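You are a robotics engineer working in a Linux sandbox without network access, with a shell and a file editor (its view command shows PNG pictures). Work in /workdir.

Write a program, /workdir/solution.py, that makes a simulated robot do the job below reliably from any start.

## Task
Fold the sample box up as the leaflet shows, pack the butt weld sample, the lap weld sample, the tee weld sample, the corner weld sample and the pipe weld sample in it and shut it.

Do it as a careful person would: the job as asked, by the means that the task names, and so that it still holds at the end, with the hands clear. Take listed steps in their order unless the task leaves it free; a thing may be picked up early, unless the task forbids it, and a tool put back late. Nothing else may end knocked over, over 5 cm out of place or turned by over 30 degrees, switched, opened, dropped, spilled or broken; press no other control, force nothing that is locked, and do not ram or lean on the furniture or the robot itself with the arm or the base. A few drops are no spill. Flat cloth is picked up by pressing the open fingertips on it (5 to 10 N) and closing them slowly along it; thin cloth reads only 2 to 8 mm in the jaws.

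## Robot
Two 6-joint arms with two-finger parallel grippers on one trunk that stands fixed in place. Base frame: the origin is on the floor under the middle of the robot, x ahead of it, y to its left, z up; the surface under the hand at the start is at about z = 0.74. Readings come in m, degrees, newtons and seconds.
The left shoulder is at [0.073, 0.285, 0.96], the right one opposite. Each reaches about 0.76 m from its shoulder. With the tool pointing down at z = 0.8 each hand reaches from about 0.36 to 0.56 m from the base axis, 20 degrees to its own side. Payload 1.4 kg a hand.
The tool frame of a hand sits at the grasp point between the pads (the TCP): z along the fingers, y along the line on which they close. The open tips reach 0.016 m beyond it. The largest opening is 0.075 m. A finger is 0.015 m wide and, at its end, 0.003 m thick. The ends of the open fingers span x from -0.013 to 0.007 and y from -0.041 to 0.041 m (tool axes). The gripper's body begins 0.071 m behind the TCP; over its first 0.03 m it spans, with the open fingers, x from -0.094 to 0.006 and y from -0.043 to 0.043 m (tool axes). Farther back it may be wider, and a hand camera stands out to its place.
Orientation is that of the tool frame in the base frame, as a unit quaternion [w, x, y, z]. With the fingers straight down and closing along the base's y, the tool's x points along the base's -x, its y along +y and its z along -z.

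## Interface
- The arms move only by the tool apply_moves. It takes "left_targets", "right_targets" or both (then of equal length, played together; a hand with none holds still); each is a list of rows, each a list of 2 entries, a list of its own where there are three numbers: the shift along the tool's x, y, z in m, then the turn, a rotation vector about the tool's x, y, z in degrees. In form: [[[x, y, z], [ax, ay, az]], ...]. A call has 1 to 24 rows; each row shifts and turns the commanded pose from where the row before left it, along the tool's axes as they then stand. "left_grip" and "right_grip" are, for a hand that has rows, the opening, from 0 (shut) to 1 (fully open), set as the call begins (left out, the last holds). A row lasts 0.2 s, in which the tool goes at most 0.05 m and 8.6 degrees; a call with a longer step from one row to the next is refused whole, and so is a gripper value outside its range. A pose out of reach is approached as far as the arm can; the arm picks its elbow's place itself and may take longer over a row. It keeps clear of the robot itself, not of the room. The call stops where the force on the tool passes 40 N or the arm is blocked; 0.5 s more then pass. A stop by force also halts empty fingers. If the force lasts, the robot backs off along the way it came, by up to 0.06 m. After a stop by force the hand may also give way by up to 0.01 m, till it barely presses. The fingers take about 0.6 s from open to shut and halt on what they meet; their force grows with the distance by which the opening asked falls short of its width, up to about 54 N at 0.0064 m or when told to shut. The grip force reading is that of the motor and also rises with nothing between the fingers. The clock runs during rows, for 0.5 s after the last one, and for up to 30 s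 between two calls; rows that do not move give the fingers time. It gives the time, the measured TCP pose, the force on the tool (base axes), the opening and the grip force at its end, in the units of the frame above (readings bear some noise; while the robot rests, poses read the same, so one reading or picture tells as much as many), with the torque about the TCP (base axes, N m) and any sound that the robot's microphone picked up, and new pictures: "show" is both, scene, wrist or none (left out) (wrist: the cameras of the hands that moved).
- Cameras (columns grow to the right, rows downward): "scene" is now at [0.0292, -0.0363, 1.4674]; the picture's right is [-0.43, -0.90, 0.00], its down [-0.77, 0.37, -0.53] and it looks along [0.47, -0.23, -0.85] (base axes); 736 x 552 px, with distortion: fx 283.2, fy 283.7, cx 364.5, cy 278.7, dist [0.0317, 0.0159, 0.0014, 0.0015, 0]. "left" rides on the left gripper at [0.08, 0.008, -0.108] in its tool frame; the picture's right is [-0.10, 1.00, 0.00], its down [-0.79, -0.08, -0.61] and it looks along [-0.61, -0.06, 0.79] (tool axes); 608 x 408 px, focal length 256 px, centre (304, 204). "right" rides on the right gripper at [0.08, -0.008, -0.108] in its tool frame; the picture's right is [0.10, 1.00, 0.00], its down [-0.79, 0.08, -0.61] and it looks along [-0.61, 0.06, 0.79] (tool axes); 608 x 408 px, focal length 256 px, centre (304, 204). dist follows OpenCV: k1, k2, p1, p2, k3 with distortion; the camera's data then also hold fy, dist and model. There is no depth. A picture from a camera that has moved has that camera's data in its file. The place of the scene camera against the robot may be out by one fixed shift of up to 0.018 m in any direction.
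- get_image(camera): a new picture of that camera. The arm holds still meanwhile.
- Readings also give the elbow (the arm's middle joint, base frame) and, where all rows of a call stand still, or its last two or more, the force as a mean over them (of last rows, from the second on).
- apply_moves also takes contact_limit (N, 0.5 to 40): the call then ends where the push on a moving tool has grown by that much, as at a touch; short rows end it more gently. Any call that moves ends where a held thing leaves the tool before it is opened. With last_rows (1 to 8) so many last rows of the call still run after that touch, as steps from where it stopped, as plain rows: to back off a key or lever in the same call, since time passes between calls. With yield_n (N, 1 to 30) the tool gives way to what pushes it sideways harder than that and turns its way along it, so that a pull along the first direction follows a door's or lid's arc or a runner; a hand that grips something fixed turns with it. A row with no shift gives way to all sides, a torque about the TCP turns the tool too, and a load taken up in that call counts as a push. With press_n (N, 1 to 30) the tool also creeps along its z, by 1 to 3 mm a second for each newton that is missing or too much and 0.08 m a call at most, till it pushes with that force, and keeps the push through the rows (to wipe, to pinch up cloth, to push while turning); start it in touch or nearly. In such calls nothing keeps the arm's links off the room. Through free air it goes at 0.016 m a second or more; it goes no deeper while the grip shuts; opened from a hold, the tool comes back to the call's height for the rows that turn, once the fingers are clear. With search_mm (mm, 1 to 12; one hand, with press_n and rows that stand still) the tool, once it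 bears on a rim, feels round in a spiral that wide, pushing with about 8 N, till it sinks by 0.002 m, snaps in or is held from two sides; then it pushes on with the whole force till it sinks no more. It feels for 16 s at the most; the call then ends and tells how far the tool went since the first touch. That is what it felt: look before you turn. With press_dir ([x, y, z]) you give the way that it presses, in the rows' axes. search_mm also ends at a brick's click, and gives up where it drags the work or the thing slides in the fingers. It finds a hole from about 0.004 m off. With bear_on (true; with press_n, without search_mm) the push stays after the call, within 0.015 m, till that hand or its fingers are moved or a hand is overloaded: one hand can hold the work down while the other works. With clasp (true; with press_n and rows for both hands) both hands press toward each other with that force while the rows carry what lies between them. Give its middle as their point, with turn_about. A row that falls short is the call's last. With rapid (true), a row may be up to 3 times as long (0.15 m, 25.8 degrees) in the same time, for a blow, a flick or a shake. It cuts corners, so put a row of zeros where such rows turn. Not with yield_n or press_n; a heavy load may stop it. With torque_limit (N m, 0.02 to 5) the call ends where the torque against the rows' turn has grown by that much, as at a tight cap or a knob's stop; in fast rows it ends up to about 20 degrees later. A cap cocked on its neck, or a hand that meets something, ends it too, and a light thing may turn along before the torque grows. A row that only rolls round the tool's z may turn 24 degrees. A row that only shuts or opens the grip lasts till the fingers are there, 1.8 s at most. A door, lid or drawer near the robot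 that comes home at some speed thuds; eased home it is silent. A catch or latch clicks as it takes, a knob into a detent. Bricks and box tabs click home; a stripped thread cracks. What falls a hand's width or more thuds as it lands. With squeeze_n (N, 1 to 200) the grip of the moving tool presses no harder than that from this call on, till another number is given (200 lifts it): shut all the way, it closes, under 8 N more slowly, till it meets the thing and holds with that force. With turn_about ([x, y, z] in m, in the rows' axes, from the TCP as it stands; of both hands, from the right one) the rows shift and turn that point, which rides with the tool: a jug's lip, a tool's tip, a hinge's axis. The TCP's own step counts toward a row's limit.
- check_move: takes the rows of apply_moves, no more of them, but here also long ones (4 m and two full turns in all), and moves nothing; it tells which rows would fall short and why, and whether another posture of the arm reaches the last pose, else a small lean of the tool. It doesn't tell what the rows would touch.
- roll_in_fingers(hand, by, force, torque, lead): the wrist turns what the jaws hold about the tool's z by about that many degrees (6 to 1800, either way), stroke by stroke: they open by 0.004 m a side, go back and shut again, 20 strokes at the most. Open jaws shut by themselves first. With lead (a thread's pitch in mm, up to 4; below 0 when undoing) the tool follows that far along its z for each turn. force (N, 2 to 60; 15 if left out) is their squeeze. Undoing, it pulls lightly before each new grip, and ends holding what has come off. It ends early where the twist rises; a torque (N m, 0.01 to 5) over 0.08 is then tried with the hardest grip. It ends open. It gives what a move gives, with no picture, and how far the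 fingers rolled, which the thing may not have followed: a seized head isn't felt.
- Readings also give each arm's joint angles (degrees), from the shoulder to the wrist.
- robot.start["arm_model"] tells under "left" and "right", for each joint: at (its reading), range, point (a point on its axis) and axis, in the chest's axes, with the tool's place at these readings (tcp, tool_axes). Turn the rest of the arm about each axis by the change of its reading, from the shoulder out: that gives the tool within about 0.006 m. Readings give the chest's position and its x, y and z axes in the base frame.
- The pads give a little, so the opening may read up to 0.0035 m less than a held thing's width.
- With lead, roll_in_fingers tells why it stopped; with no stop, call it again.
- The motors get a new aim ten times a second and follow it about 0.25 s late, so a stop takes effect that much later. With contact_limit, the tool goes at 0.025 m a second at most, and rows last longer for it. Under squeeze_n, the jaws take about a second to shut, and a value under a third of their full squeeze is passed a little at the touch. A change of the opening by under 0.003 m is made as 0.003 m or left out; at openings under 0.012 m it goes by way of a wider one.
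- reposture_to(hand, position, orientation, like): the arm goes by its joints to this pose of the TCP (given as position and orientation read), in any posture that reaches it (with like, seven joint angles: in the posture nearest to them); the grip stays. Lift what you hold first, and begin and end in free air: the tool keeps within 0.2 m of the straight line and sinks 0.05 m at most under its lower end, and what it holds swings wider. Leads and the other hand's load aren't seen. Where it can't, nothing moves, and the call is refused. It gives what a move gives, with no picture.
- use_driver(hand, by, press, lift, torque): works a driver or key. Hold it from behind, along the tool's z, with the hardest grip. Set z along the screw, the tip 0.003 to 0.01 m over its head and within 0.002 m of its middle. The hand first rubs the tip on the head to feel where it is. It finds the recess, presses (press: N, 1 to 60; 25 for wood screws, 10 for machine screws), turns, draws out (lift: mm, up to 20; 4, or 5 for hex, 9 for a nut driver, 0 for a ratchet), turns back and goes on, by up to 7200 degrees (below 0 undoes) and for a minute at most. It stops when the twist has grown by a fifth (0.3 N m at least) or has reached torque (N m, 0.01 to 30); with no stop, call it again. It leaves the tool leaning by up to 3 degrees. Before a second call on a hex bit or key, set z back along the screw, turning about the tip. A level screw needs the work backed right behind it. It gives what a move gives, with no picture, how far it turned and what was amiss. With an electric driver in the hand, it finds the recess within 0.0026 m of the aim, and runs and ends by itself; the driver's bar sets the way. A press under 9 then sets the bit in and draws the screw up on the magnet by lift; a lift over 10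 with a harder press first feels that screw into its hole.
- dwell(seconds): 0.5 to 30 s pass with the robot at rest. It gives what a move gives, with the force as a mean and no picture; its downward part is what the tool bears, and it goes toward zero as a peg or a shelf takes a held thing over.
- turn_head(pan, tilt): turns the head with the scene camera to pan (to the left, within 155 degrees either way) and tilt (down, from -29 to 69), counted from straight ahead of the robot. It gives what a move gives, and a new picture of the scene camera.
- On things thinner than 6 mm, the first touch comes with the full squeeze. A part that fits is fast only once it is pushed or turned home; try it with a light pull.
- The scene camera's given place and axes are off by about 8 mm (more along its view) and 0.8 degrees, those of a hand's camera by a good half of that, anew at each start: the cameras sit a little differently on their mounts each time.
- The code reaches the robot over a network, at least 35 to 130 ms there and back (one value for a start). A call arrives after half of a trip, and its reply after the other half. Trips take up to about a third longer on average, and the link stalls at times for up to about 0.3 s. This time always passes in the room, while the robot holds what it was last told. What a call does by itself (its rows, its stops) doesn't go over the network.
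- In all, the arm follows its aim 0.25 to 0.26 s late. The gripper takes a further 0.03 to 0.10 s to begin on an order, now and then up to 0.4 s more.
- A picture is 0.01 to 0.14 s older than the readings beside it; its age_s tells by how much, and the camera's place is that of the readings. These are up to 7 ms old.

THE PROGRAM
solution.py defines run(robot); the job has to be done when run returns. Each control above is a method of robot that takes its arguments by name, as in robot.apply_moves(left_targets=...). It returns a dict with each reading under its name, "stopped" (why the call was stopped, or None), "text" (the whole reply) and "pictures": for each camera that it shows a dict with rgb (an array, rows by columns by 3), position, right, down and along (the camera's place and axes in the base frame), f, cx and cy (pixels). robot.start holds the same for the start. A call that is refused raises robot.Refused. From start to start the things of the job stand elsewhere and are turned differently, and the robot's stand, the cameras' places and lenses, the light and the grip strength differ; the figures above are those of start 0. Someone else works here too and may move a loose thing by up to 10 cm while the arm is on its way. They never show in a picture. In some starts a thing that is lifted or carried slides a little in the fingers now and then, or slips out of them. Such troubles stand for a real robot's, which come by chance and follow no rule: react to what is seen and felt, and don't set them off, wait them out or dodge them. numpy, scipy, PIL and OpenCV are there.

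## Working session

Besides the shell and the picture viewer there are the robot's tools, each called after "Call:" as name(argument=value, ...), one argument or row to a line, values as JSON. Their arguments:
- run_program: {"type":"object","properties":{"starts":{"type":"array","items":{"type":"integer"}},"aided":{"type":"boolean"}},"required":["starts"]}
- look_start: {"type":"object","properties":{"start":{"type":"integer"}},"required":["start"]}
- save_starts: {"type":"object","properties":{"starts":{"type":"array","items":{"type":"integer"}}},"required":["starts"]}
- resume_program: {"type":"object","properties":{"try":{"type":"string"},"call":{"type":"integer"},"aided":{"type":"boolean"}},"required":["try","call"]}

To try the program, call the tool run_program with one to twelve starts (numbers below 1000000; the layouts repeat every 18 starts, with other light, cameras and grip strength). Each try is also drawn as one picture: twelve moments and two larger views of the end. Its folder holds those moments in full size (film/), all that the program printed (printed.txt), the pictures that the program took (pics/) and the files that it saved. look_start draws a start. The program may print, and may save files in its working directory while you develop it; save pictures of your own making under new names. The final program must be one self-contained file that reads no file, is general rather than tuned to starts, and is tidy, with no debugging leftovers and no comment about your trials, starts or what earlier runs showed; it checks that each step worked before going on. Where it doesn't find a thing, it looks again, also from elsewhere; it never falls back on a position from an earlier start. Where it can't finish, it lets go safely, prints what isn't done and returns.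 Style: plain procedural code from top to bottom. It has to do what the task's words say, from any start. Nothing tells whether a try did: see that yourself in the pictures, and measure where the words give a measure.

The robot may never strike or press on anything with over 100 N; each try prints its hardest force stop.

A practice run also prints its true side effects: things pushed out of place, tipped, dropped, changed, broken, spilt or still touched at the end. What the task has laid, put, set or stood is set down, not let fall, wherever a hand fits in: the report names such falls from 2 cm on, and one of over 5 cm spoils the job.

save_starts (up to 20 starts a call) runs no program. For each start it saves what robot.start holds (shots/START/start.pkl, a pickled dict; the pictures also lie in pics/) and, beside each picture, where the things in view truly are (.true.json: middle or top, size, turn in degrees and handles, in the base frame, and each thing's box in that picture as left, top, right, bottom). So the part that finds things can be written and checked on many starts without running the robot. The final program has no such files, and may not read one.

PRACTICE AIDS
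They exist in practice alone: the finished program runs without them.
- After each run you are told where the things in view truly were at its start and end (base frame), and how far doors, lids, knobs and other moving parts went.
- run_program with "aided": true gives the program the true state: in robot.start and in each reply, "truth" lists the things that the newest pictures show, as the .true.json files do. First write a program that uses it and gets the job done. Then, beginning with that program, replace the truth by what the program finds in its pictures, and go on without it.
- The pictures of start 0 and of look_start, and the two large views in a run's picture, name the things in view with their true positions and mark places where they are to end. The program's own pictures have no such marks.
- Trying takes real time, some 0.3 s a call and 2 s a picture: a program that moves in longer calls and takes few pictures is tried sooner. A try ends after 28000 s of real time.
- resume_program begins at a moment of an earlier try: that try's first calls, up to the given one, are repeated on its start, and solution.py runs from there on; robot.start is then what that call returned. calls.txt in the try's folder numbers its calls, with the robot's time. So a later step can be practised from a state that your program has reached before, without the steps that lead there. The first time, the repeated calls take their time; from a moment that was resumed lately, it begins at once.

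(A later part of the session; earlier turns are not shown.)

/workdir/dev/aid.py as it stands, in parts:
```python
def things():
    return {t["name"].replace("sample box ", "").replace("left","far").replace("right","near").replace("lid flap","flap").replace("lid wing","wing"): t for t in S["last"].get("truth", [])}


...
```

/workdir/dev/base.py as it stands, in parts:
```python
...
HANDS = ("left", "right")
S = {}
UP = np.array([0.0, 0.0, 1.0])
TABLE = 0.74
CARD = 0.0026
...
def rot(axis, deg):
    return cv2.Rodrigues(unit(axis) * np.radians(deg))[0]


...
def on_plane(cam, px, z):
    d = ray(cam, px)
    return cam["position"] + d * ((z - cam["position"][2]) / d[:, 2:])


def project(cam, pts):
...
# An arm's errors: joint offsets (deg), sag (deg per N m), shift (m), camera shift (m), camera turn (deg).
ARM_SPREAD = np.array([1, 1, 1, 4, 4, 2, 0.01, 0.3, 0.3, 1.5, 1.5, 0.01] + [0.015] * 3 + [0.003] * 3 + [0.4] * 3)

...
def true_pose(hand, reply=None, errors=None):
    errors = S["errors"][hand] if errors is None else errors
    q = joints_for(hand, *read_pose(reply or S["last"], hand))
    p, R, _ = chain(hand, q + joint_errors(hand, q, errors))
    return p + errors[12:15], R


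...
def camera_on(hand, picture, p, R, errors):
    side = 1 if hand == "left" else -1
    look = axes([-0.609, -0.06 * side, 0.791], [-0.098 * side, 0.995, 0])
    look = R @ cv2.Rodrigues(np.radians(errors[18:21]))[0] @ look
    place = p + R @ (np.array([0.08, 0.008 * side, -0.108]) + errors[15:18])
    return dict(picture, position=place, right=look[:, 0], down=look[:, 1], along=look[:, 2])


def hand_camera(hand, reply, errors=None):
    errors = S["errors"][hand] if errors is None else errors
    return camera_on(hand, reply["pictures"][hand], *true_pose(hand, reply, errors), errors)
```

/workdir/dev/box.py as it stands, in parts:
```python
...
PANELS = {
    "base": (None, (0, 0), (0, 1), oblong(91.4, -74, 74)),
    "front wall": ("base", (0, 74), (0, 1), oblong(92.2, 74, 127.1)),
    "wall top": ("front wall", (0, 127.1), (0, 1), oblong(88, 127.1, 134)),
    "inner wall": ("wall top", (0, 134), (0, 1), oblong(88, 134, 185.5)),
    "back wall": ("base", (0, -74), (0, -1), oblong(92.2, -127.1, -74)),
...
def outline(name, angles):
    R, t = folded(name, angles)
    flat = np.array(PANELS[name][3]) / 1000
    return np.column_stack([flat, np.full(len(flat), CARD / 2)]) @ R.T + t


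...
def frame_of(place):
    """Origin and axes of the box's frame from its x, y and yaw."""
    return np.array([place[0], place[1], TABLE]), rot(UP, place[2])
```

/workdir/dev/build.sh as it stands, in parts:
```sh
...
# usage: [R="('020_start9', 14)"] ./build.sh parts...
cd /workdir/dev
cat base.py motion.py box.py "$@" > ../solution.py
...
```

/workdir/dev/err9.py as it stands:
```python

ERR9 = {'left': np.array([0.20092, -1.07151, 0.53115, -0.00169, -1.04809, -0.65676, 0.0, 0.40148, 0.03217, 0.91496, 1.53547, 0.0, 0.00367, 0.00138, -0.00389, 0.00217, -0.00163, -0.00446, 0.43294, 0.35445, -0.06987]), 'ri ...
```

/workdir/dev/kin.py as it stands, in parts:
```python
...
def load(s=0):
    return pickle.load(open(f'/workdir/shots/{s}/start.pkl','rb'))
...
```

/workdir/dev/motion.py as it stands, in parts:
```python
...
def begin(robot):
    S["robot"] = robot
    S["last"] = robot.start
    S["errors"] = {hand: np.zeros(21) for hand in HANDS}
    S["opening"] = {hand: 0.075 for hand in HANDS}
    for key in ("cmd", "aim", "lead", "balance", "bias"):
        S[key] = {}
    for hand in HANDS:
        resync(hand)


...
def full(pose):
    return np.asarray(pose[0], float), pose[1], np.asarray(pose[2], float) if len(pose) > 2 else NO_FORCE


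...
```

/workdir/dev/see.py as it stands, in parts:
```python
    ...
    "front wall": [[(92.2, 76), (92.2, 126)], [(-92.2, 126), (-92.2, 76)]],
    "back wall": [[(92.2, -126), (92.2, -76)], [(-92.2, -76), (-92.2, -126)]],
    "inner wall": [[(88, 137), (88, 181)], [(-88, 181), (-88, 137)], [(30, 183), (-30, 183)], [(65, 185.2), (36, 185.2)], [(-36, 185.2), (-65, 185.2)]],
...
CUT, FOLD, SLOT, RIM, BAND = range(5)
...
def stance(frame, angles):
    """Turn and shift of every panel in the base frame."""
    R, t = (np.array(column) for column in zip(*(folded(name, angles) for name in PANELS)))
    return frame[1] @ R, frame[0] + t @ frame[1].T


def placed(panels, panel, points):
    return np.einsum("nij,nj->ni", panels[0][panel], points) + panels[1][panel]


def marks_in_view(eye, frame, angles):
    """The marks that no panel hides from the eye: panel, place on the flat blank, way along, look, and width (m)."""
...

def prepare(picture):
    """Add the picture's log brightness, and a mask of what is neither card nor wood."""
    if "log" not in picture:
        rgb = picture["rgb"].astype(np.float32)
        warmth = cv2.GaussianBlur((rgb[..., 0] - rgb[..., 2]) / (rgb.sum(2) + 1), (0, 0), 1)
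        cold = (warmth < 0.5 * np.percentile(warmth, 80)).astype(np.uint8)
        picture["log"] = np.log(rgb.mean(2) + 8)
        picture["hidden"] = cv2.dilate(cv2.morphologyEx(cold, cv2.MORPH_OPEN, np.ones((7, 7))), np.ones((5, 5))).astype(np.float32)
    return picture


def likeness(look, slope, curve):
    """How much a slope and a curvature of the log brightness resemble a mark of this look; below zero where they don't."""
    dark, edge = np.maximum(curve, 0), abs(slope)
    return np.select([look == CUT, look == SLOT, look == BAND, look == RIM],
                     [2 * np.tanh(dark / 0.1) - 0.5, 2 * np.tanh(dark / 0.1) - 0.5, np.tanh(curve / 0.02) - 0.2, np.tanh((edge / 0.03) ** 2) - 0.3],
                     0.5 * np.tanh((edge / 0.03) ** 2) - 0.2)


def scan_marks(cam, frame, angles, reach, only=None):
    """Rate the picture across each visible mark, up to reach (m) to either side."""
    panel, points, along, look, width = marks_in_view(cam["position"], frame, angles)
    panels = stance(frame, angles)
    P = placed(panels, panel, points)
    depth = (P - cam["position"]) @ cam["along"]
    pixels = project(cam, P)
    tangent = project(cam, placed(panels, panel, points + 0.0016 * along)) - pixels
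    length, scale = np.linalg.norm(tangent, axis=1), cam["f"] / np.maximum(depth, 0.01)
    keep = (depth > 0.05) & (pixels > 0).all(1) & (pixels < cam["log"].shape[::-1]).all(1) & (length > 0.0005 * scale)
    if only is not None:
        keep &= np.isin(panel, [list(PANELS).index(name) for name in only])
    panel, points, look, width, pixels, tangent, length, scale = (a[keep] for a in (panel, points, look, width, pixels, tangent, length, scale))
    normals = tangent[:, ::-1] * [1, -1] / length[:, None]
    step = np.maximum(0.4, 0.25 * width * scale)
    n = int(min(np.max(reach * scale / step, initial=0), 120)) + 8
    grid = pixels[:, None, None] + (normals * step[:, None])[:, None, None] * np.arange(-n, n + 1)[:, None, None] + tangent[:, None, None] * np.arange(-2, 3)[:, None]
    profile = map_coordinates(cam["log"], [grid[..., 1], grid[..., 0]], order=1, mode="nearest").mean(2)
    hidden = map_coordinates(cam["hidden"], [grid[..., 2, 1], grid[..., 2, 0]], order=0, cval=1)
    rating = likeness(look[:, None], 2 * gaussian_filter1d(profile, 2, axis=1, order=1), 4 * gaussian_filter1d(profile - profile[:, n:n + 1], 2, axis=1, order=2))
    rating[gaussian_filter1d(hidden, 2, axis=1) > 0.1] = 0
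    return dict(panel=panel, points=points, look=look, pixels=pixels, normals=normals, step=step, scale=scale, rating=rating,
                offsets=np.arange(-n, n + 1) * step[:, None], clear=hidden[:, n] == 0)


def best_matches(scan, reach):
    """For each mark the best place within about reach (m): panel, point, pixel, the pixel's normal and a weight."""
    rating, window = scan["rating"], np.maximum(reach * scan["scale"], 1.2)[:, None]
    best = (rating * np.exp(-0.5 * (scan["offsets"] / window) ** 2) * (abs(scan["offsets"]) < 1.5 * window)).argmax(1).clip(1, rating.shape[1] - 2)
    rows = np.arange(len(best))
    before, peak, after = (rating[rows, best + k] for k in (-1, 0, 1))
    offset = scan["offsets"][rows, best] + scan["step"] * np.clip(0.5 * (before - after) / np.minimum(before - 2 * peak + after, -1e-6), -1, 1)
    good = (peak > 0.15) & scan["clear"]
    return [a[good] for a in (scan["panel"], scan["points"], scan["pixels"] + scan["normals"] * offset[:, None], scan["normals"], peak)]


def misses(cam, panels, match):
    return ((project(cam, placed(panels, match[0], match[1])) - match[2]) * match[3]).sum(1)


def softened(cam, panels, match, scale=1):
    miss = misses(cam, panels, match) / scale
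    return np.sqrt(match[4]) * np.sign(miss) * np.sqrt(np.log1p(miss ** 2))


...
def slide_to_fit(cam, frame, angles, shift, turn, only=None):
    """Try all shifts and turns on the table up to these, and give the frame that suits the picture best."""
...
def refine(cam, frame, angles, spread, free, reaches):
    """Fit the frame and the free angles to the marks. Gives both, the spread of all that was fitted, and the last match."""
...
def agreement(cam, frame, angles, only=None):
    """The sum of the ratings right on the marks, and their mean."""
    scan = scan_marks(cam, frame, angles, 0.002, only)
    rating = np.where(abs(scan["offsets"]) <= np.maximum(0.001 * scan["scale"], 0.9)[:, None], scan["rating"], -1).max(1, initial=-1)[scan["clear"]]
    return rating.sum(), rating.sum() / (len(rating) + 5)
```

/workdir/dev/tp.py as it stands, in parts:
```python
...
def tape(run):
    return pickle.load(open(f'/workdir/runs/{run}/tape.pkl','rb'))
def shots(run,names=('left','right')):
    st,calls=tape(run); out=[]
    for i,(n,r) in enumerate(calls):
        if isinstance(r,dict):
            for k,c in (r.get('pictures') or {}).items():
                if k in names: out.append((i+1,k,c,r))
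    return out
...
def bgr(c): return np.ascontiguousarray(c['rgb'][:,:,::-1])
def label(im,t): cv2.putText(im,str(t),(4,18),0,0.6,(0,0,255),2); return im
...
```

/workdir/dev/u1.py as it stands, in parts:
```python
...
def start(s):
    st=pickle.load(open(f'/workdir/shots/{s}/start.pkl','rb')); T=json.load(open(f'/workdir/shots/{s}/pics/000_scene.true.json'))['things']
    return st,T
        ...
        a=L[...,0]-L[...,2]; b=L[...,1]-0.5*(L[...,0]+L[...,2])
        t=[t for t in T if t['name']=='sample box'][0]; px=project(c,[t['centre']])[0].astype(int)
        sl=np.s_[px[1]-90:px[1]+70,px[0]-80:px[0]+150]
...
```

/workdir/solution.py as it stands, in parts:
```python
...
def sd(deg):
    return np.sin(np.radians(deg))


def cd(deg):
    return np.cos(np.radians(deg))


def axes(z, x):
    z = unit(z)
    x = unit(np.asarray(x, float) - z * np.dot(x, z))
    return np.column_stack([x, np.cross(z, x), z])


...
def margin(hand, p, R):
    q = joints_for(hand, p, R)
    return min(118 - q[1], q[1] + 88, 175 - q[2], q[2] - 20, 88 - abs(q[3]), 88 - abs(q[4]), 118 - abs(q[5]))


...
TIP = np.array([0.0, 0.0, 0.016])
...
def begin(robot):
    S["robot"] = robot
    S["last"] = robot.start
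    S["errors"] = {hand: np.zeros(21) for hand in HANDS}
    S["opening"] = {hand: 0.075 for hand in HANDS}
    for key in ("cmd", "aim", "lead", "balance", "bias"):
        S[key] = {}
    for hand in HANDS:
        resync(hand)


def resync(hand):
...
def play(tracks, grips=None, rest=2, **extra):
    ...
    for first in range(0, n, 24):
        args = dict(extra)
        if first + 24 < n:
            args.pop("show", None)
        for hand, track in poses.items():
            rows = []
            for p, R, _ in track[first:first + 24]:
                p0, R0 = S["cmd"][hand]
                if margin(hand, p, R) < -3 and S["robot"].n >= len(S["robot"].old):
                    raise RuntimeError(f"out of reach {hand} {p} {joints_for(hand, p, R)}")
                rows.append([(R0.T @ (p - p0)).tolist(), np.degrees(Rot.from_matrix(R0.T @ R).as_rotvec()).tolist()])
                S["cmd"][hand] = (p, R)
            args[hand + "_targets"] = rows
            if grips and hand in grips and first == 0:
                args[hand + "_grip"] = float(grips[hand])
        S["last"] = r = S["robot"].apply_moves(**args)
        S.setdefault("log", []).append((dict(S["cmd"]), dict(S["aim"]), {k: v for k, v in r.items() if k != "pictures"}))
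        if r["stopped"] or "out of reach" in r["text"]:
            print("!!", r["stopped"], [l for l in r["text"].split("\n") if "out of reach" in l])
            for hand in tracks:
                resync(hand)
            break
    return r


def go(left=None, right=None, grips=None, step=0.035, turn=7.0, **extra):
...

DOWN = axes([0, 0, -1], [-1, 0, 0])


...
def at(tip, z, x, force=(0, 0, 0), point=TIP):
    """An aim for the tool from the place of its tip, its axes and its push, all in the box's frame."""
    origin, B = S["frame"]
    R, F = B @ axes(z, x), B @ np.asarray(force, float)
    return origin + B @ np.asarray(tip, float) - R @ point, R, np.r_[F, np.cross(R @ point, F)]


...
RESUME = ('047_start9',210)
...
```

```bash
mkdir -p /workdir/src && cd /workdir/src && cp ../dev/base.py a_base.py && cp ../dev/motion.py b_motion.py && cp ../dev/box.py c_box.py && cp ../dev/see.py d_see.py && python3 - <<'EOF'
import re
s=open('d_see.py').read()
a=s.index('def prepare('); b=s.index('def likeness(')
s=s[:a]+'''def prepare(picture):
    """Add the picture's log brightness, its tint (0 for grey, 0.42 for card, 0.53 for wood) and a mask of all other things."""
    if "log" not in picture:
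        rgb = cv2.GaussianBlur(picture["rgb"].astype(np.float32), (0, 0), 0.8) + 4
        tint = np.log(rgb[..., 0] / rgb[..., 2])
        tint -= np.median(tint[tint < 0.33])
        other = cv2.morphologyEx(((tint < 0.22) | (tint > 0.9)).astype(np.uint8), cv2.MORPH_OPEN, np.ones((7, 7)))
        picture.update(log=np.log(picture["rgb"].astype(np.float32).mean(2) + 8), tint=tint, hidden=cv2.dilate(other, np.ones((5, 5))).astype(np.float32))
    return picture


'''+s[b:]
a=s.index('def scan_marks('); b=s.index('def best_matches(')
s=s[:a]+'''def scan_marks(cam, frame, angles, reach, only=None):
    """Rate the picture across each visible mark, up to reach (m) to either side."""
    panel, points, along, look, width = marks_in_view(cam["position"], frame, angles)
    panels = stance(frame, angles)
    P = placed(panels, panel, points)
    depth = (P - cam["position"]) @ cam["along"]
    pixels = project(cam, P)
    tangent = project(cam, placed(panels, panel, points + 0.0016 * along)) - pixels
    outward = project(cam, placed(panels, panel, points + 0.0016 * np.cross(along, UP))) - pixels
    length, scale = np.linalg.norm(tangent, axis=1), cam["f"] / np.maximum(depth, 0.01)
    keep = (depth > 0.05) & (pixels > 0).all(1) & (pixels < cam["log"].shape[::-1]).all(1) & (length > 0.0005 * scale)
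    if only is not None:
        keep &= np.isin(panel, [list(PANELS).index(name) for name in only])
    panel, points, look, width, pixels, tangent, outward, length, scale = (a[keep] for a in (panel, points, look, width, pixels, tangent, outward, length, scale))
    normals = tangent[:, ::-1] * [1, -1] / length[:, None]
    normals *= np.where((normals * outward).sum(1) < 0, -1, 1)[:, None]
    step = np.maximum(0.4, 0.25 * width * scale)
    n = int(min(np.max(reach * scale / step, initial=0), 120)) + 8
    grid = pixels[:, None, None] + (normals * step[:, None])[:, None, None] * np.arange(-n, n + 1)[:, None, None] + tangent[:, None, None] * np.arange(-2, 3)[:, None]
    light, tint = (map_coordinates(cam[key], [grid[..., 1], grid[..., 0]], order=1, mode="nearest").mean(2) for key in ("log", "tint"))
    hidden = map_coordinates(cam["hidden"], [grid[..., 2, 1], grid[..., 2, 0]], order=0, cval=1)
    rating = likeness(look[:, None], 2 * gaussian_filter1d(light, 2, axis=1, order=1), 4 * gaussian_filter1d(light - light[:, n:n + 1], 2, axis=1, order=2))
    rating += 0.7 * (look == RIM)[:, None] * np.tanh(np.maximum(gaussian_filter1d(tint, 2, axis=1, order=1), 0) ** 2 / 0.009 ** 2)
    rating[gaussian_filter1d(hidden, 2, axis=1) > 0.1] = 0
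    return dict(panel=panel, points=points, look=look, pixels=pixels, normals=normals, step=step, scale=scale, rating=rating,
                offsets=np.arange(-n, n + 1) * step[:, None], clear=hidden[:, n] == 0)


'''+s[b:]
s+='''

CELL, CORNER, CELLS = 0.003, np.array([-0.15, -0.9]), (400, 540)


def from_above(cam, image, z=TABLE):
    """The image laid out on a level plane: rows along x, columns along y."""
    cells = CORNER + CELL * np.indices(CELLS).reshape(2, -1).T
    pixels = project(cam, np.column_stack([cells, np.full(len(cells), z)])).reshape(*CELLS, 2).astype(np.float32)
    return cv2.remap(image, pixels, None, cv2.INTER_LINEAR)


def silhouette(eye, frame, angles):
    """What the box hides of the table from the eye, as a square of cells about the box's origin."""
    mask = np.zeros((241, 241), np.float32)
    for name in PANELS:
        P = frame[0] + outline(name, angles) @ frame[1].T
        P = eye + (P - eye) * (eye[2] - TABLE) / (eye[2] - P[:, 2:])
        cv2.fillPoly(mask, [np.int32(16 * (120 + (P - frame[0])[:, 1::-1] / CELL))], 1, shift=4)
    return mask


def search_table(cam, angles):
    """The frame at which the box's dull silhouette stands out best from the wood."""
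    tint, seen = from_above(cam, cam["tint"]), (from_above(cam, 1 - cam["hidden"]) > 0.99).astype(np.float32)
    local = cv2.GaussianBlur(tint * seen, (0, 0), 8) / (cv2.GaussianBlur(seen, (0, 0), 8) + 1e-3)
    contrast = np.clip(tint - local, -0.05, 0.05) * seen
    found = []
    for yaw in np.arange(-75, 76, 2.5):
        mask = silhouette(cam["position"], frame_of((0.33, 0.1, yaw)), angles)
        score = cv2.matchTemplate(contrast, cv2.GaussianBlur(mask, (0, 0), 5) - cv2.GaussianBlur(mask, (0, 0), 1), cv2.TM_CCORR)
        cell = np.unravel_index(score.argmax(), score.shape)
        found.append((score.max(), *(CORNER + CELL * (np.array(cell) + 120)), yaw))
    return frame_of(max(found)[1:])
'''
open('d_see.py','w').write(s)
EOF
cat > /workdir/src/w.py <<'EOF'
import sys,glob,pickle,json,time,os
sys.path.insert(0,'/workdir/dev')
from tp import tape,shots,sheet,bgr,label
for f in sorted(glob.glob('/workdir/src/[a-n]_*.py')): exec(compile(open(f).read(),f,'exec'))
exec(open('/workdir/dev/err9.py').read())
def things(r=None):
    return {t["name"].replace("sample box ", "").replace("left","far").replace("right","near").replace("lid flap","flap").replace("lid wing","wing"): t for t in (r or S["last"]).get("truth", [])}
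def true_frame(r=None):
    T = things(r); t = T["sample box"]; yaw = t["yaw"] - 180
    if "lid" in T and abs(T.get("back wall", {}).get("now", 9)) < 3:
        d = np.array(T["lid"]["centre"]) - t["centre"]
        yaw = (yaw + ((np.degrees(np.arctan2(d[1], d[0])) + 90 - yaw + 180) % 360 - 180) * 0.7)
    return np.array([t["centre"][0], t["centre"][1], 0.74]), rot(UP, yaw)
def start(s):
    st=pickle.load(open(f'/workdir/shots/{s}/start.pkl','rb')); st['truth']=json.load(open(f'/workdir/shots/{s}/pics/000_scene.true.json'))['things']
    return st
def truth_states(run):
    st,calls=tape(run); ang={}; out={}; fr=None
    for i,(n,r) in enumerate(calls):
        if isinstance(r,dict) and r.get('pictures'):
            T=things(r); ang.update({n:t['now'] for n,t in T.items() if n in PANELS and 'now' in t})
            if 'sample box' in T: fr=true_frame(r)
            out[i+1]=(r,fr,dict(ang))
    return out
COL={0:(0,0,255),1:(255,0,255),2:(255,0,0),3:(0,255,0),4:(255,255,0)}
def draw(cam,frame,angles,k=1.2,tag=''):
    im=cv2.resize(bgr(cam),None,fx=k,fy=k,interpolation=cv2.INTER_CUBIC)
    sc=scan_marks(cam,frame,angles,0.002)
    for p,l,c in zip(sc['pixels'],sc['look'],sc['clear']):
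        if c: cv2.circle(im,tuple(np.int32(((p+0.5)*k-0.5)*16)),18,COL[l],-1,cv2.LINE_AA,4)
    return label(im,tag)
def camera(r,k):
    c=prepare(r['pictures'][k])
    return c if k=='scene' else hand_camera(k,r)
def diff(f,fr):
    d=1000*(f[0]-fr[0]); w=np.degrees(Rot.from_matrix(f[1]@fr[1].T).as_rotvec())
    return f"{d[0]:5.1f}{d[1]:6.1f}{d[2]:5.1f} y{w[2]:4.1f}"
EOF
cat > /workdir/src/t1.py <<'EOF'
from w import *
def test(tag,cam,fr,ang):
    t0=time.time(); f=search_table(cam,ang); t1=time.time()-t0
    g=slide_to_fit(cam,f,ang,0.009,2); g,_,sp,m=refine(cam,g,ang,[.02,.02,.012,.8,.8,2],[],(0.005,0.003,0.002))
    print(tag,diff(f,fr),'|',diff(g,fr),'q%.0f/%.2f'%agreement(cam,g,ang),round(t1,1))
for s in range(18):
    st=start(s); test(s,camera(st,'scene'),true_frame(st),{})
TS=truth_states('048_start9')
for i in (2,31,57,112,164,199,221): test(f'c{i}',camera(TS[i][0],'scene'),TS[i][1],TS[i][2])
EOF
cd /workdir/src; python3 t1.py
```

```text
0  -1.0  -7.0  0.0 y-2.5 |  -2.1  -7.8 -2.3 y-0.6 q148/0.40 0.3
1  -5.0 -19.0  0.0 y-0.0 |  -5.3 -18.5  3.0 y-0.3 q190/0.51 0.3
2   0.0  11.0  0.0 y 0.7 |  -0.0  12.4  5.1 y 0.3 q234/0.61 0.3
3  -6.0   1.0  0.0 y-0.5 | -11.0  -0.2  4.9 y-0.1 q273/0.61 0.3
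4  -5.0  -0.0  0.0 y-0.1 | -10.4   1.1 14.5 y-0.4 q212/0.62 0.3
5  -4.0 -14.0  0.0 y-1.6 | -10.4 -14.1  6.7 y-0.5 q272/0.63 0.3
6  12.0  16.0  0.0 y 0.3 |  13.3  16.2 -4.5 y-0.4 q251/0.66 0.3
7  24.0 -12.0  0.0 y 0.7 |  14.3 -12.2 17.8 y 0.4 q181/0.47 0.3
8  14.0   7.0  0.0 y-0.5 |  16.4   4.4 -1.6 y-0.7 q270/0.67 0.3
9  13.0  -0.0  0.0 y-0.1 |   9.7  -1.5  6.6 y 0.1 q296/0.66 0.3
10   7.0 -12.0  0.0 y-0.7 |   8.0 -11.0 -4.2 y-0.0 q241/0.63 0.3
11 -18.0  -9.0  0.0 y-0.7 |  -7.4 -11.9-25.5 y 0.4 q235/0.62 0.3
12 -10.0  -1.0  0.0 y 1.3 |  -9.6  -2.7  2.7 y 0.6 q325/0.69 0.3
13  13.0  -5.0  0.0 y 0.2 |   3.0  -2.8 21.1 y 0.6 q264/0.62 0.3
14  12.0  14.0  0.0 y-2.3 |   5.8  11.5  4.1 y-0.6 q238/0.56 0.3
15  14.0  10.0  0.0 y 0.9 |  12.9   9.7  2.2 y 0.4 q292/0.69 0.3
16  -2.0   7.0  0.0 y 0.7 |  -3.7   7.2  7.9 y-0.3 q271/0.68 0.3
17   7.0  11.0  0.0 y 0.3 |   0.1   9.1 10.5 y 0.5 q254/0.57 0.3
c2  13.0  -0.0  0.0 y-0.5 |   7.8  -1.3  5.4 y-0.3 q315/0.69 0.3
c31  13.0  -0.0  0.0 y-0.0 |   8.9  -1.3  6.4 y 0.1 q412/0.78 0.3
c57  12.0  -1.0  0.0 y 0.0 |   7.2  -0.5  6.1 y-0.1 q194/0.67 0.3
c112  16.0  -2.0  0.0 y-1.0 |  12.1  -2.4  1.2 y-0.6 q260/0.55 0.3
c164  16.0   2.0  0.0 y-0.0 |  10.7  -1.8  0.1 y 0.1 q339/0.68 0.3
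c199  15.0   3.0  0.0 y 1.0 |   7.3  -2.1  8.9 y-0.0 q204/0.53 0.3
c221  27.0  38.0  0.0 y-4.0 |  19.0  38.9-14.9 y-2.8 q33/0.10 0.3
```

```bash
cd /workdir/src && python3 - <<'EOF'
s=open('a_base.py').read()
s=s.replace("+ [0.015] * 3 + [0.003] * 3 + [0.4] * 3)","+ [0.004] * 3 + [0.003] * 3 + [0.4] * 3)\nARM_USUAL = np.r_[np.zeros(7), 0.43, 0, 1.0, 1.3, np.zeros(10)]")
s=s.replace("0.01, 0.3, 0.3, 1.5, 1.5, 0.01]","0.01, 0.15, 0.15, 0.6, 0.6, 0.01]")
open('a_base.py','w').write(s)
s=open('b_motion.py').read()
s=s.replace("{hand: np.zeros(21) for hand in HANDS}","{hand: ARM_USUAL for hand in HANDS}")
open('b_motion.py','w').write(s)
EOF
cat > e_calibrate.py <<'EOF'


# Poses from which each hand views the flat blank: the tip (mm from the blank's middle), the fingers' lean and the camera's side.
SURVEY = {
    "left": [((0, 40, 190), (0, 0), (-1, 0)), ((0, 130, 100), (0, 0), (-1, 0)), ((0, 0, 100), (0, 0), (-1, 0)),
             ((-30, -50, 100), (0, -0.3), (-1, 0)), ((100, 0, 60), (0.1, 0), (0, 1)), ((100, 0, 60), (0.6, 0), (0, 1)),
             ((-60, 0, 60), (0, 0), (0, 1)), ((-70, 0, 60), (-0.5, -0.4), (0, 1)), ((0, 50, 60), (0, -0.6), (0, 1)),
             ((0, 50, 60), (0, -0.6), (-1, 0)), ((50, 100, 60), (0, 0), (-1, -0.6)), ((50, 0, 60), (0.6, 0), (-1, 0))],
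    "right": [((0, -130, 190), (0, 0), (-1, 0)), ((0, -250, 100), (0, 0), (-1, 0)), ((0, -150, 100), (0, 0), (-1, 0)),
              ((-20, -50, 100), (0, 0.3), (-1, 0)), ((80, -200, 70), (0, 0), (0, -1)), ((100, -200, 70), (0.6, 0), (0, -1)),
              ((-50, -200, 70), (0, 0), (0, -1)), ((-50, -200, 70), (-0.3, 0.4), (0, -1)), ((0, -100, 70), (0, 0.6), (0, -1)),
              ((0, -60, 70), (0, 0.6), (-1, 0)), ((20, -220, 70), (0, 0), (-1, 0.2)), ((50, -200, 70), (0.6, 0), (-1, 0))]}


def match_blank(cam, place, first):
    """The marks of the flat blank in a picture whose camera's place is known only roughly, or None."""
    frame = search_table(cam, {}) if first else slide_to_fit(cam, frame_of(place), {}, 0.018, 4)
    frame, _, _, match = refine(cam, frame, {}, [0.02, 0.02, 0.015, 4, 4, 4], [], (0.012, 0.008)[:2 * first] + (0.006, 0.004, 0.003, 0.002, 0.0015))
    strength, mean = agreement(cam, frame, {})
    return match if strength > 50 and mean > 0.4 else None


def fingertip_pixels(hand, replies):
    """The open fingertips in the tool's frame, and where they show in the median of these pictures."""
    light = np.median([np.exp(r["pictures"][hand]["log"]) for r in replies], axis=0).astype(np.float32)
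    cam = camera_on(hand, replies[0]["pictures"][hand], np.zeros(3), np.eye(3), ARM_USUAL)
    width = np.mean([r[hand + "_width"] for r in replies])
    tips = np.array([[0.005, side * (width / 2 + 0.0015), 0.016] for side in (-1, 1)])
    pixels = []
    for x, y in project(cam, tips).round().astype(int):
        patch = cv2.resize(light[y - 22:y + 32, x - 22:x + 22], None, fx=4, fy=4, interpolation=cv2.INTER_CUBIC)
        patch = cv2.GaussianBlur(patch, (0, 0), 2)
        labels = cv2.connectedComponents((patch < (np.median(patch[:20]) + np.percentile(patch[-30:], 15)) / 2).astype(np.uint8))[1]
        finger = labels == np.bincount(labels[-1][labels[-1] > 0], minlength=2).argmax()
        top = np.argmax(finger.sum(1) >= 8)
        pixels.append([x - 22.4 + np.nonzero(finger[top + 4:top + 16])[1].mean() / 4, y - 22.5 + top / 4])
    return tips, np.array(pixels)


def fit_arm(hand, views, tips, place, play):
    """Fit the arm's errors to the matched views, and the blank's place as far as its play allows."""
    spread = np.r_[ARM_SPREAD, play]

    def residuals(x):
        errors, panels = ARM_USUAL + x[:21], stance(frame_of(place + x[21:]), {})
        parts = [0.2 * softened(hand_camera(hand, r, errors), panels, match) for r, match in views]
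        cam = camera_on(hand, views[0][0]["pictures"][hand], np.zeros(3), np.eye(3), errors)
        parts += [(project(cam, points) - pixels).ravel() / 0.5 for points, pixels in tips]
        return np.concatenate(parts + [x / spread])

    x = least_squares(residuals, np.r_[S["errors"][hand] - ARM_USUAL, 0, 0, 0], x_scale=spread, ftol=1e-5).x
    S["errors"][hand] = ARM_USUAL + x[:21]
    return place + x[21:]
EOF
cat > t2.py <<'EOF'
from w import *
for run in ('024_start9','024_start15'):
    st,calls=tape(run); fr=true_frame(st); S['errors']={h:ARM_USUAL for h in HANDS}
    f=search_table(camera(calls[1][1],'scene'),{}); place=np.array([*f[0][:2],np.degrees(np.arctan2(f[1][1,0],f[1][0,0]))])
    for hand in HANDS:
        t0=time.time(); views=[]; play=[.02,.02,1.5] if hand=='left' else [.001,.001,.2]
        for i,k,c,r in shots(run,(hand,)):
            prepare(c); m=match_blank(hand_camera(hand,r),place,not views)
            if m is None: print('x',end=''); continue
            views.append((r,m)); place=fit_arm(hand,views,[],place,play)
        tips=[fingertip_pixels(hand,[v[0] for v in views])]
        for rep in range(2):
            place=fit_arm(hand,views,tips,place,play)
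            views=[(r,best_matches(scan_marks(hand_camera(hand,r),frame_of(place),{},0.003),0.0015)) for r,_ in views]
        e=S['errors'][hand]
        print(run,hand,round(time.time()-t0),diff(frame_of(place),fr),'dq',np.round(e[:6],1),'sag',np.round(e[6:12],2),'t',np.round(e[12:18]*1000,1),np.round(e[18:],2))
        print('  miss',[round(float(np.median(abs(misses(hand_camera(hand,r),stance(frame_of(place),{}),m)))),2) for r,m in views],[round(float(agreement(hand_camera(hand,r),frame_of(place),{})[1]),2) for r,m in views])
        if run=='024_start9': print('  vs old',np.round([1000*(true_pose(hand,r)[0]-true_pose(hand,r,ERR9[hand])[0]) for r,_ in views[::3]],1).tolist())
EOF
python3 t2.py
```

```text
024_start9 left 18  -4.1  -2.2  0.0 y-0.3 dq [-0.  -0.9  0.4  0.1 -0.9 -0.8] sag [-0.    0.5   0.03  0.95  1.43  0.  ] t [-0.   0.  -3.4  2.2 -1.5 -4.3] [ 0.48  0.33 -0.03]
  miss [0.58, 0.8, 0.65, 0.72, 0.67, 0.61, 0.73, 0.41, 0.49, 0.64, 0.46, 0.55] [0.7, 0.58, 0.78, 0.7, 0.91, 0.81, 0.86, 0.78, 0.61, 0.85, 0.73, 0.73]
  vs old [[-3.5, -2.1, 0.4], [-4.2, -2.4, -0.3], [-3.9, -1.9, 0.4], [-3.7, -2.3, 0.0]]
024_start9 right 17   0.2   0.9  0.0 y 0.6 dq [ 0.1 -1.4  1.6 -3.3  1.2  1. ] sag [ 0.    0.53 -0.03  0.58  1.25  0.  ] t [-2.3 -2.6 -2.5  2.1  1.1  2.8] [ 0.07  0.47 -0.2 ]
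  miss [0.67, 0.51, 0.82, 0.8, 0.56, 0.84, 0.51, 0.71, 0.57, 0.66, 0.46, 0.58] [0.83, 0.77, 0.48, 0.68, 0.78, 0.63, 0.69, 0.77, 0.54, 0.79, 0.77, 0.8]
  vs old [[2.1, 1.0, -0.6], [1.9, 1.7, -0.5], [2.3, 1.2, -0.7], [2.0, 1.3, -0.6]]
024_start15 left 16   6.7  -4.0  0.0 y-0.0 dq [ 0.  -0.7  0.4 -2.3 -1.4 -0.7] sag [0.   0.53 0.01 1.14 1.45 0.  ] t [-0.   0.  -1.6  4.6 -0.6 -2.4] [ 0.25 -0.26 -0.13]
  miss [0.57, 0.55, 0.71, 0.74, 0.72, 0.74, 0.65, 0.41, 0.62, 0.73, 0.6, 0.62] [0.66, 0.6, 0.68, 0.71, 0.75, 0.72, 0.82, 0.75, 0.61, 0.63, 0.7, 0.63]
024_start15 right 18  -0.9  -6.3  0.0 y-1.7 dq [-0.5 -0.6  0.4  4.2 -3.7 -0.2] sag [-0.    0.42 -0.02  1.26  1.64  0.  ] t [ 6.9  4.  -5.6  0.5  0.3  3.4] [-0.26  0.48 -0.14]
  miss [0.69, 0.64, 1.04, 1.0, 0.77, 0.9, 0.65, 0.61, 0.8, 0.75, 0.73, 0.62] [0.71, 0.7, 0.4, 0.56, 0.63, 0.63, 0.66, 0.7, 0.42, 0.63, 0.71, 0.7]
```

```bash
cd /workdir/src && cat > t3.py <<'EOF'
from w import *
import collections
acc=collections.defaultdict(list)
for run in ('024_start9','024_start15'):
    st,calls=tape(run); T=things(st); b=T['sample box']; d=np.array(T['flap']['pivot'][:2])-b['centre'][:2]
    place=(*b['centre'][:2],np.degrees(np.arctan2(d[1],d[0]))+90); fr=frame_of(place)
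    S['errors']=pickle.load(open(f'/workdir/dev/err_{run}.pkl','rb'))
    for i,k,c,r in shots(run):
        cam=camera(r,k); sc=scan_marks(cam,fr,{},0.004); 
        good=None
        pn,pt,px,nr,w=best_matches(sc,0.002)
        pan=stance(fr,{}); P=placed(pan,pn,pt); Q=on_plane(cam,px,TABLE+CARD)
        for a,b_,c_,p,q in zip(pn,pt,w,P,Q):
            j=np.argmin(np.linalg.norm(MARK_POINT[:,:2]-b_[:2],axis=1)+10*(MARK_PANEL!=a))
            jj=np.argmin(np.linalg.norm(sc['points']-b_,axis=1)+10*(sc['panel']!=a))
            q=on_plane(cam,project(cam,p)+sc['normals'][jj]*((px[list(map(tuple,pt)).index(tuple(b_))]-project(cam,p)[0])@sc['normals'][jj]),p[2])[0]
            ac=MARK_ACROSS[j]; 
            name=list(PANELS)[a].replace('far ','').replace('near ','')
            acc[(name,'CUT FOLD SLOT RIM BAND'.split()[sc['look'][jj]],round(ac[0]*np.sign(b_[0]),1)+0.,round(ac[1],1)+0.)].append((1000*(q-p)@fr[1]@ac,c_))
for k,v in sorted(acc.items()):
    v=np.array(v)
    if len(v)>40: print(k,len(v),np.round(np.percentile(v[:,0],[20,50,80]),1),'w%.2f'%v[:,1].mean())
EOF
python3 t3.py
```

```text
('back ear', 'BAND', np.float64(0.0), np.float64(-1.0)) 352 [-0.9  0.1  0.8] w0.70
('back ear', 'BAND', np.float64(0.0), np.float64(1.0)) 132 [-2.4 -0.6  1.9] w0.68
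('back ear', 'CUT', np.float64(-1.0), np.float64(0.0)) 434 [-0.4  0.1  0.7] w1.40
('back ear', 'CUT', np.float64(0.0), np.float64(-1.0)) 127 [0.5 1.3 2. ] w1.44
('back ear', 'RIM', np.float64(-1.0), np.float64(0.0)) 180 [-0.6  0.   0.4] w1.25
('back ear', 'RIM', np.float64(0.0), np.float64(-1.0)) 177 [0.8 1.9 3.2] w0.77
('back ear', 'RIM', np.float64(0.9), np.float64(-0.5)) 134 [-0.6  0.4  1.9] w0.95
('back ear', 'RIM', np.float64(1.0), np.float64(0.0)) 294 [-1.3 -0.3  0.9] w0.95
('back wall', 'BAND', np.float64(0.0), np.float64(1.0)) 1110 [-1.  -0.6  0.5] w0.68
('back wall', 'RIM', np.float64(1.0), np.float64(0.0)) 567 [-1.  -0.2  0.2] w1.32
('base', 'SLOT', np.float64(0.0), np.float64(-1.0)) 167 [-1.3 -0.4  0.2] w1.39
('base', 'SLOT', np.float64(0.0), np.float64(1.0)) 134 [-0.3  1.   1.8] w1.33
('flap', 'BAND', np.float64(0.0), np.float64(-1.0)) 656 [-1.   0.   0.8] w0.64
('flap', 'RIM', np.float64(0.0), np.float64(-1.0)) 416 [0.6 1.7 3.3] w0.98
('flap', 'RIM', np.float64(1.0), np.float64(-0.3)) 263 [-0.8  0.2  1.4] w1.13
('front ear', 'BAND', np.float64(0.0), np.float64(-1.0)) 227 [-0.4  0.6  1.2] w0.68
('front ear', 'BAND', np.float64(0.0), np.float64(1.0)) 67 [-0.3  1.9  4.9] w0.66
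('front ear', 'CUT', np.float64(-1.0), np.float64(0.0)) 217 [-0.6  0.2  0.5] w1.21
('front ear', 'RIM', np.float64(-1.0), np.float64(0.0)) 68 [-1.  -0.1  1.1] w0.90
('front ear', 'RIM', np.float64(0.0), np.float64(1.0)) 130 [-1.5 -0.4  1.5] w0.71
('front ear', 'RIM', np.float64(0.9), np.float64(0.5)) 52 [-2.8 -1.6 -0.3] w0.98
('front ear', 'RIM', np.float64(1.0), np.float64(0.0)) 150 [-2.5 -1.4 -0.2] w0.90
('front wall', 'BAND', np.float64(0.0), np.float64(-1.0)) 684 [-1.3  0.1  1. ] w0.60
('front wall', 'RIM', np.float64(1.0), np.float64(0.0)) 263 [-0.8 -0.   1. ] w1.09
('inner wall', 'RIM', np.float64(0.0), np.float64(1.0)) 202 [0.2 0.9 2.2] w0.71
('inner wall', 'RIM', np.float64(1.0), np.float64(0.0)) 150 [-1.7 -1.   0.3] w0.74
('lid', 'BAND', np.float64(0.0), np.float64(1.0)) 1000 [-0.9  0.   1.1] w0.65
('side', 'BAND', np.float64(-1.0), np.float64(0.0)) 531 [-0.8 -0.   0.8] w0.70
('side', 'BAND', np.float64(1.0), np.float64(0.0)) 835 [-0.9 -0.5  0.6] w0.69
('side', 'RIM', np.float64(1.0), np.float64(0.0)) 939 [-2.  -0.8  0.8] w0.89
('wing', 'BAND', np.float64(-1.0), np.float64(0.0)) 697 [-0.7  0.3  0.8] w0.69
('wing', 'BAND', np.float64(1.0), np.float64(0.0)) 486 [-0.6  0.2  0.8] w0.72
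('wing', 'CUT', np.float64(0.4), np.float64(0.9)) 82 [-0.4  1.   2.3] w1.21
('wing', 'RIM', np.float64(0.4), np.float64(-0.9)) 269 [-1.7 -0.6  1.2] w0.84
('wing', 'RIM', np.float64(0.4), np.float64(0.9)) 102 [0.6 1.4 2.4] w1.20
('wing', 'RIM', np.float64(0.8), np.float64(0.7)) 104 [-0.2  0.8  1.7] w0.71
('wing', 'RIM', np.float64(0.9), np.float64(0.5)) 159 [-0.2  0.5  1.6] w0.65
('wing', 'RIM', np.float64(1.0), np.float64(0.0)) 364 [0.3 1.1 2.2] w0.75
```

```bash
cd /workdir/src && python3 - <<'EOF'
s=open('b_motion.py').read()
s=s.replace('''    S["opening"] = {hand: 0.075 for hand in HANDS}
''','''    S["opening"] = {hand: 0.075 for hand in HANDS}
    S.update(angles={}, clicks=0, samples=[], packed=[], scene_fix=(np.eye(3), np.zeros(3)))
''')
a=s.index('                if margin(hand, p, R) < -3'); b=s.index('                rows.append')
s=s[:a]+s[b:]
a=s.index('        S["last"] = r = S["robot"].apply_moves'); b=s.index('def go(')
s=s[:a]+'''        S["last"] = r = S["robot"].apply_moves(**args)
        S["clicks"] += r.get("heard", "").count("click")
        if r["stopped"] or "out of reach" in r["text"]:
            for hand in tracks:
                resync(hand)
            raise RuntimeError(r["stopped"] or "a pose was out of reach")
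    return r


'''+s[b:]
s=s.replace('''DOWN = axes([0, 0, -1], [-1, 0, 0])''','''DOWN = axes([0, 0, -1], [-1, 0, 0])
PARK = {"left": (np.array([0.27, 0.36, 0.95]), DOWN), "right": (np.array([0.27, -0.33, 0.95]), DOWN)}''')
open('b_motion.py','w').write(s)
s=open('c_box.py').read()
s+='''

def place_of(frame):
    return np.array([frame[0][0], frame[0][1], np.degrees(np.arctan2(frame[1][1, 0], frame[1][0, 0]))])
'''
open('c_box.py','w').write(s)
EOF
cat >> e_calibrate.py <<'EOF'


def scene_camera(reply=None):
    """A picture of the scene camera, with its place corrected."""
    cam, (R, t) = prepare((reply or S["robot"].get_image(camera="scene"))["pictures"]["scene"]), S["scene_fix"]
    return dict(cam, position=R @ cam["position"] + t, **{key: R @ cam[key] for key in ("right", "down", "along")})


def box_in_scene(cam, loose=1.0):
    """The box's frame as the scene camera sees it, or None."""
    frame = slide_to_fit(cam, search_table(cam, S["angles"]), S["angles"], 0.009, 2)
    frame = refine(cam, frame, S["angles"], [0.02, 0.02, 0.012 * loose, 0.8 * loose, 0.8 * loose, 2], [], (0.005, 0.003, 0.002))[0]
    return frame if agreement(cam, frame, S["angles"])[1] > 0.3 else None


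def survey(hand, guess, play):
    """View the flat blank from many postures and fit the arm's errors. Gives the views, the fingertips and the blank's place."""
    S["frame"], place, views = frame_of((0.32, min(guess[1], 0.16), 0)), guess, []
    for tip, lean, side in SURVEY[hand]:
        r = go(**{hand: at(np.array(tip) / 1000, [*lean, -1], [*side, 0])}, grips={hand: 1}, show="wrist", rest=3)
        prepare(r["pictures"][hand])
        match = match_blank(hand_camera(hand, r), place, not views)
        if match is not None:
            views.append((r, match))
            place = fit_arm(hand, views, [], guess, play)
    go(**{hand: [(S["aim"][hand][0] + 0.08 * UP, DOWN), PARK[hand]]})
    if len(views) < 8:
        raise RuntimeError("the blank was not seen well enough")
    tips = [fingertip_pixels(hand, [r for r, _ in views])]
    place = fit_arm(hand, views, tips, guess, play)
    views = [(r, best_matches(scan_marks(hand_camera(hand, r), frame_of(place), {}, 0.003), 0.0015)) for r, _ in views]
    return views, tips, fit_arm(hand, views, tips, guess, play)


def calibrate():
    """Use the flat blank as a gauge for both arms and all three cameras."""
    before = box_in_scene(scene_camera())
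    if before is None:
        raise RuntimeError("the blank was not found")
    views, tips, place = survey("left", place_of(before), [0.015, 0.015, 1.5])
    place = survey("right", place, [0.005, 0.005, 1])[2]
    fit_arm("left", views, tips, place, [1e-5, 1e-5, 1e-3])
    after = box_in_scene(scene_camera())
    if after is None or (abs(place_of(after) - place_of(before)) > [0.004, 0.004, 1]).any():
        raise RuntimeError("the blank moved while it was measured")
    S["frame"] = frame_of(place)
    turn = S["frame"][1] @ after[1].T
    S["scene_fix"] = turn, S["frame"][0] - turn @ after[0]
    for hand in HANDS:
        resync(hand)
EOF
cat > dev.py <<'EOF'


import pickle, os, sys, io, traceback


class Tape:
    def __init__(self, robot, resume):
        self.robot, self.Refused, self.n, self.old = robot, robot.Refused, 0, []
        self.start = robot.start
        if resume:
            self.out, sys.stdout = sys.stdout, io.StringIO()
            self.start, old = pickle.load(open(f"/workdir/runs/{resume[0]}/tape.pkl", "rb"))
            self.old = old[:resume[1]]
        self.calls = []

    def __getattr__(self, name):
        def call(**k):
            self.n += 1
            if self.n <= len(self.old):
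                was, r = self.old[self.n - 1]
                assert was == name, (self.n, was, name)
                if self.n == len(self.old):
                    sys.stdout = self.out
                    print("=========== resumed at", self.n)
            else:
                try:
                    r = getattr(self.robot, name)(**k)
                except self.Refused as e:
                    r = str(e)
            self.calls.append((name, r))
            if isinstance(r, str):
                print("!! refused", r[:150])
                raise self.Refused(r)
            if r.get("stopped") or "out of reach" in r["text"]:
                print("!!", self.n, r["stopped"], [l[:160] for l in r["text"].split("\n") if "out of reach" in l])
            if r.get("heard"):
                print("heard", self.n, r["heard"])
            if r.get("truth"):
                TRUTH.update({short(t["name"]): dict(t, call=self.n) for t in r["truth"]})
            r = dict(r)
            if r.get("pictures"):
                r["pictures"] = {k: dict(c) for k, c in r["pictures"].items()}
            return r
        return call


TRUTH = {}


def short(name):
    return name.replace("sample box ", "").replace("left", "far").replace("right", "near").replace("lid flap", "flap").replace("lid wing", "wing").replace(" weld sample", "")


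def true_place():
    t = TRUTH["sample box"]
    yaw = t["yaw"] % 360 - 180
    if "lid" in TRUTH and TRUTH["lid"]["call"] == t["call"] and abs(TRUTH.get("back wall", {}).get("now", 9)) < 3:
        d = np.array(TRUTH["lid"]["centre"]) - t["centre"]
        yaw += ((np.degrees(np.arctan2(d[1], d[0])) + 90 - yaw + 180) % 360 - 180) * 0.7
    return np.array([t["centre"][0], t["centre"][1], yaw])


def abbr(n):
    return n.replace('far ', 'F').replace('near ', 'N').replace(' wall', 'W').replace('front ear', 'fe').replace('back ear', 'be').replace('wall ', '')


def state(tag, hands=()):
    r = S["last"]
    out = f"[{tag}] #{S['robot'].n} t={r['time_s']:.0f}"
    if "frame" in S:
        p = place_of(S["frame"])
        out += f" box=({1000 * p[0]:.0f},{1000 * p[1]:.0f},{p[2]:.1f})"
        if "sample box" in TRUTH:
            d = p - true_place()
            out += f" err=({1000 * d[0]:.0f},{1000 * d[1]:.0f},{d[2]:.1f})" + (f" TILT{TRUTH['sample box']['tilt']}" if TRUTH['sample box']['tilt'] > 1 else "")
    for n in PANELS:
        a, t = S["angles"].get(n, 0), TRUTH.get(n, {}).get("now")
        if abs(a) > 2 or (t and abs(t) > 2):
            out += f" {abbr(n)}={a:.0f}" + (f"/{t:.0f}" if t is not None and abs(t - a) > 2.5 else "")
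    for h in hands:
        o, B = S["frame"]
        p, R = true_pose(h)
        cp, cR, _ = S["aim"][h]
        out += f"\n      {h[0]} tip={np.round(B.T @ (p + R @ TIP - o) * 1000, 1)} aim={np.round(B.T @ (cp + cR @ TIP - o) * 1000)} rot={np.round(B.T @ np.degrees(Rot.from_matrix(R @ cR.T).as_rotvec()), 1)} F={np.round(B.T @ r[h + '_wrist_force'], 1)} w={r[h + '_width']} m={margin(h, cp, cR):.0f}"
    print(out)


job = run


def run(robot):
    tape = Tape(robot, RESUME)
    try:
        job(tape)
    except Exception:
        traceback.print_exc(file=sys.stdout)
    finally:
        if tape.n <= len(tape.old) and tape.old:
            print(sys.stdout.getvalue()[-1500:], file=tape.out)
        pickle.dump((tape.start, tape.calls), open("tape.pkl", "wb"))
        pickle.dump({k: v for k, v in S.items() if k in ("errors", "scene_fix")}, open("cal.pkl", "wb"))
EOF
cat > build.sh <<'EOF'
#!/bin/bash
# usage: [R="('020_start9', 14)"] ./build.sh extra parts...
cd /workdir/src
cat [a-n]_*.py "$@" > ../solution.py
echo -e "\n\nRESUME = ${R:-None}" >> ../solution.py
cat dev.py >> ../solution.py
python3 -m py_compile ../solution.py
EOF
chmod +x build.sh
cat > p.sh <<'EOF'
#!/bin/bash
# last run's output for all its starts
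n=$(ls /workdir/runs | tail -1 | cut -d_ -f1)
for d in /workdir/runs/${n}_*; do echo "== $(basename $d)"; grep -E "${2:-.}" $d/printed.txt | tail -${1:-200} | cut -c1-240; done
EOF
chmod +x p.sh
cat > x1.py <<'EOF'


def leaning(tip, heading, tilt, back=0):
    ahead = np.array([cd(heading), sd(heading), 0])
    R = axes(ahead * sd(tilt) - UP * cd(tilt), -ahead)
    return tip - R @ TIP - back * R[:, 2], R


def run(robot):
    begin(robot)
    robot.turn_head(pan=0, tilt=65)
    go(left=PARK["left"], right=PARK["right"])
    calibrate(); state('cal')
    for h in HANDS: print(h, np.round(S['errors'][h][:12], 1), np.round(S['errors'][h][12:18] * 1000, 1))
    go(right=(np.array([0.25, -0.02, 0.93]), DOWN), show='scene')
    go(right=(np.array([0.17, -0.2, 0.95]), DOWN), show='scene')
    for n in ('butt', 'lap', 'tee', 'corner', 'pipe'):
        if n not in TRUTH: continue
        c = np.array(TRUTH[n]['centre']); b = np.degrees(np.arctan2(c[1] + 0.3, c[0] - 0.06))
        for k, h in enumerate((b, b - 45 if c[1] < -0.3 else b + 45)):
            for tilt in range(10, 60, 5):
                pose = leaning(c, h, tilt, 0.13 if k == 0 else 0.09)
                if margin('right', *pose) > 6: break
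            if k == 0: go(right=(pose[0] + 0.03 * UP, pose[1]), rest=0)
            go(right=pose, show='wrist'); print(n, robot.n, tilt)
        go(right=(pose[0] + 0.03 * UP, pose[1]), rest=0)
    go(right=PARK['right'])
EOF
./build.sh x1.py; python3 - <<'EOF'
exec(open('/workdir/src/w.py').read())
for y in (-0.04,0.07,0.16):
    S['frame']=frame_of((0.32,y,0))
    for h in HANDS: print(y,h,[round(margin(h,*at(np.array(t)/1000,[*l,-1],[*s,0])[:2])) for t,l,s in SURVEY[h]])
EOF
```

```text
-0.04 left [9, 35, 23, 44, 20, 57, 34, 38, 56, 59, 38, 61]
-0.04 right [19, 40, 39, 50, 43, 37, 36, 36, 43, 52, 45, 33]
0.07 left [17, 39, 34, 50, 39, 63, 46, 39, 43, 50, 44, 54]
0.07 right [14, 39, 34, 48, 37, 52, 47, 44, 54, 63, 43, 44]
0.16 left [19, 40, 38, 50, 47, 46, 44, 36, 37, 50, 45, 39]
0.16 right [5, 35, 27, 41, 28, 65, 41, 46, 68, 66, 38, 61]
```

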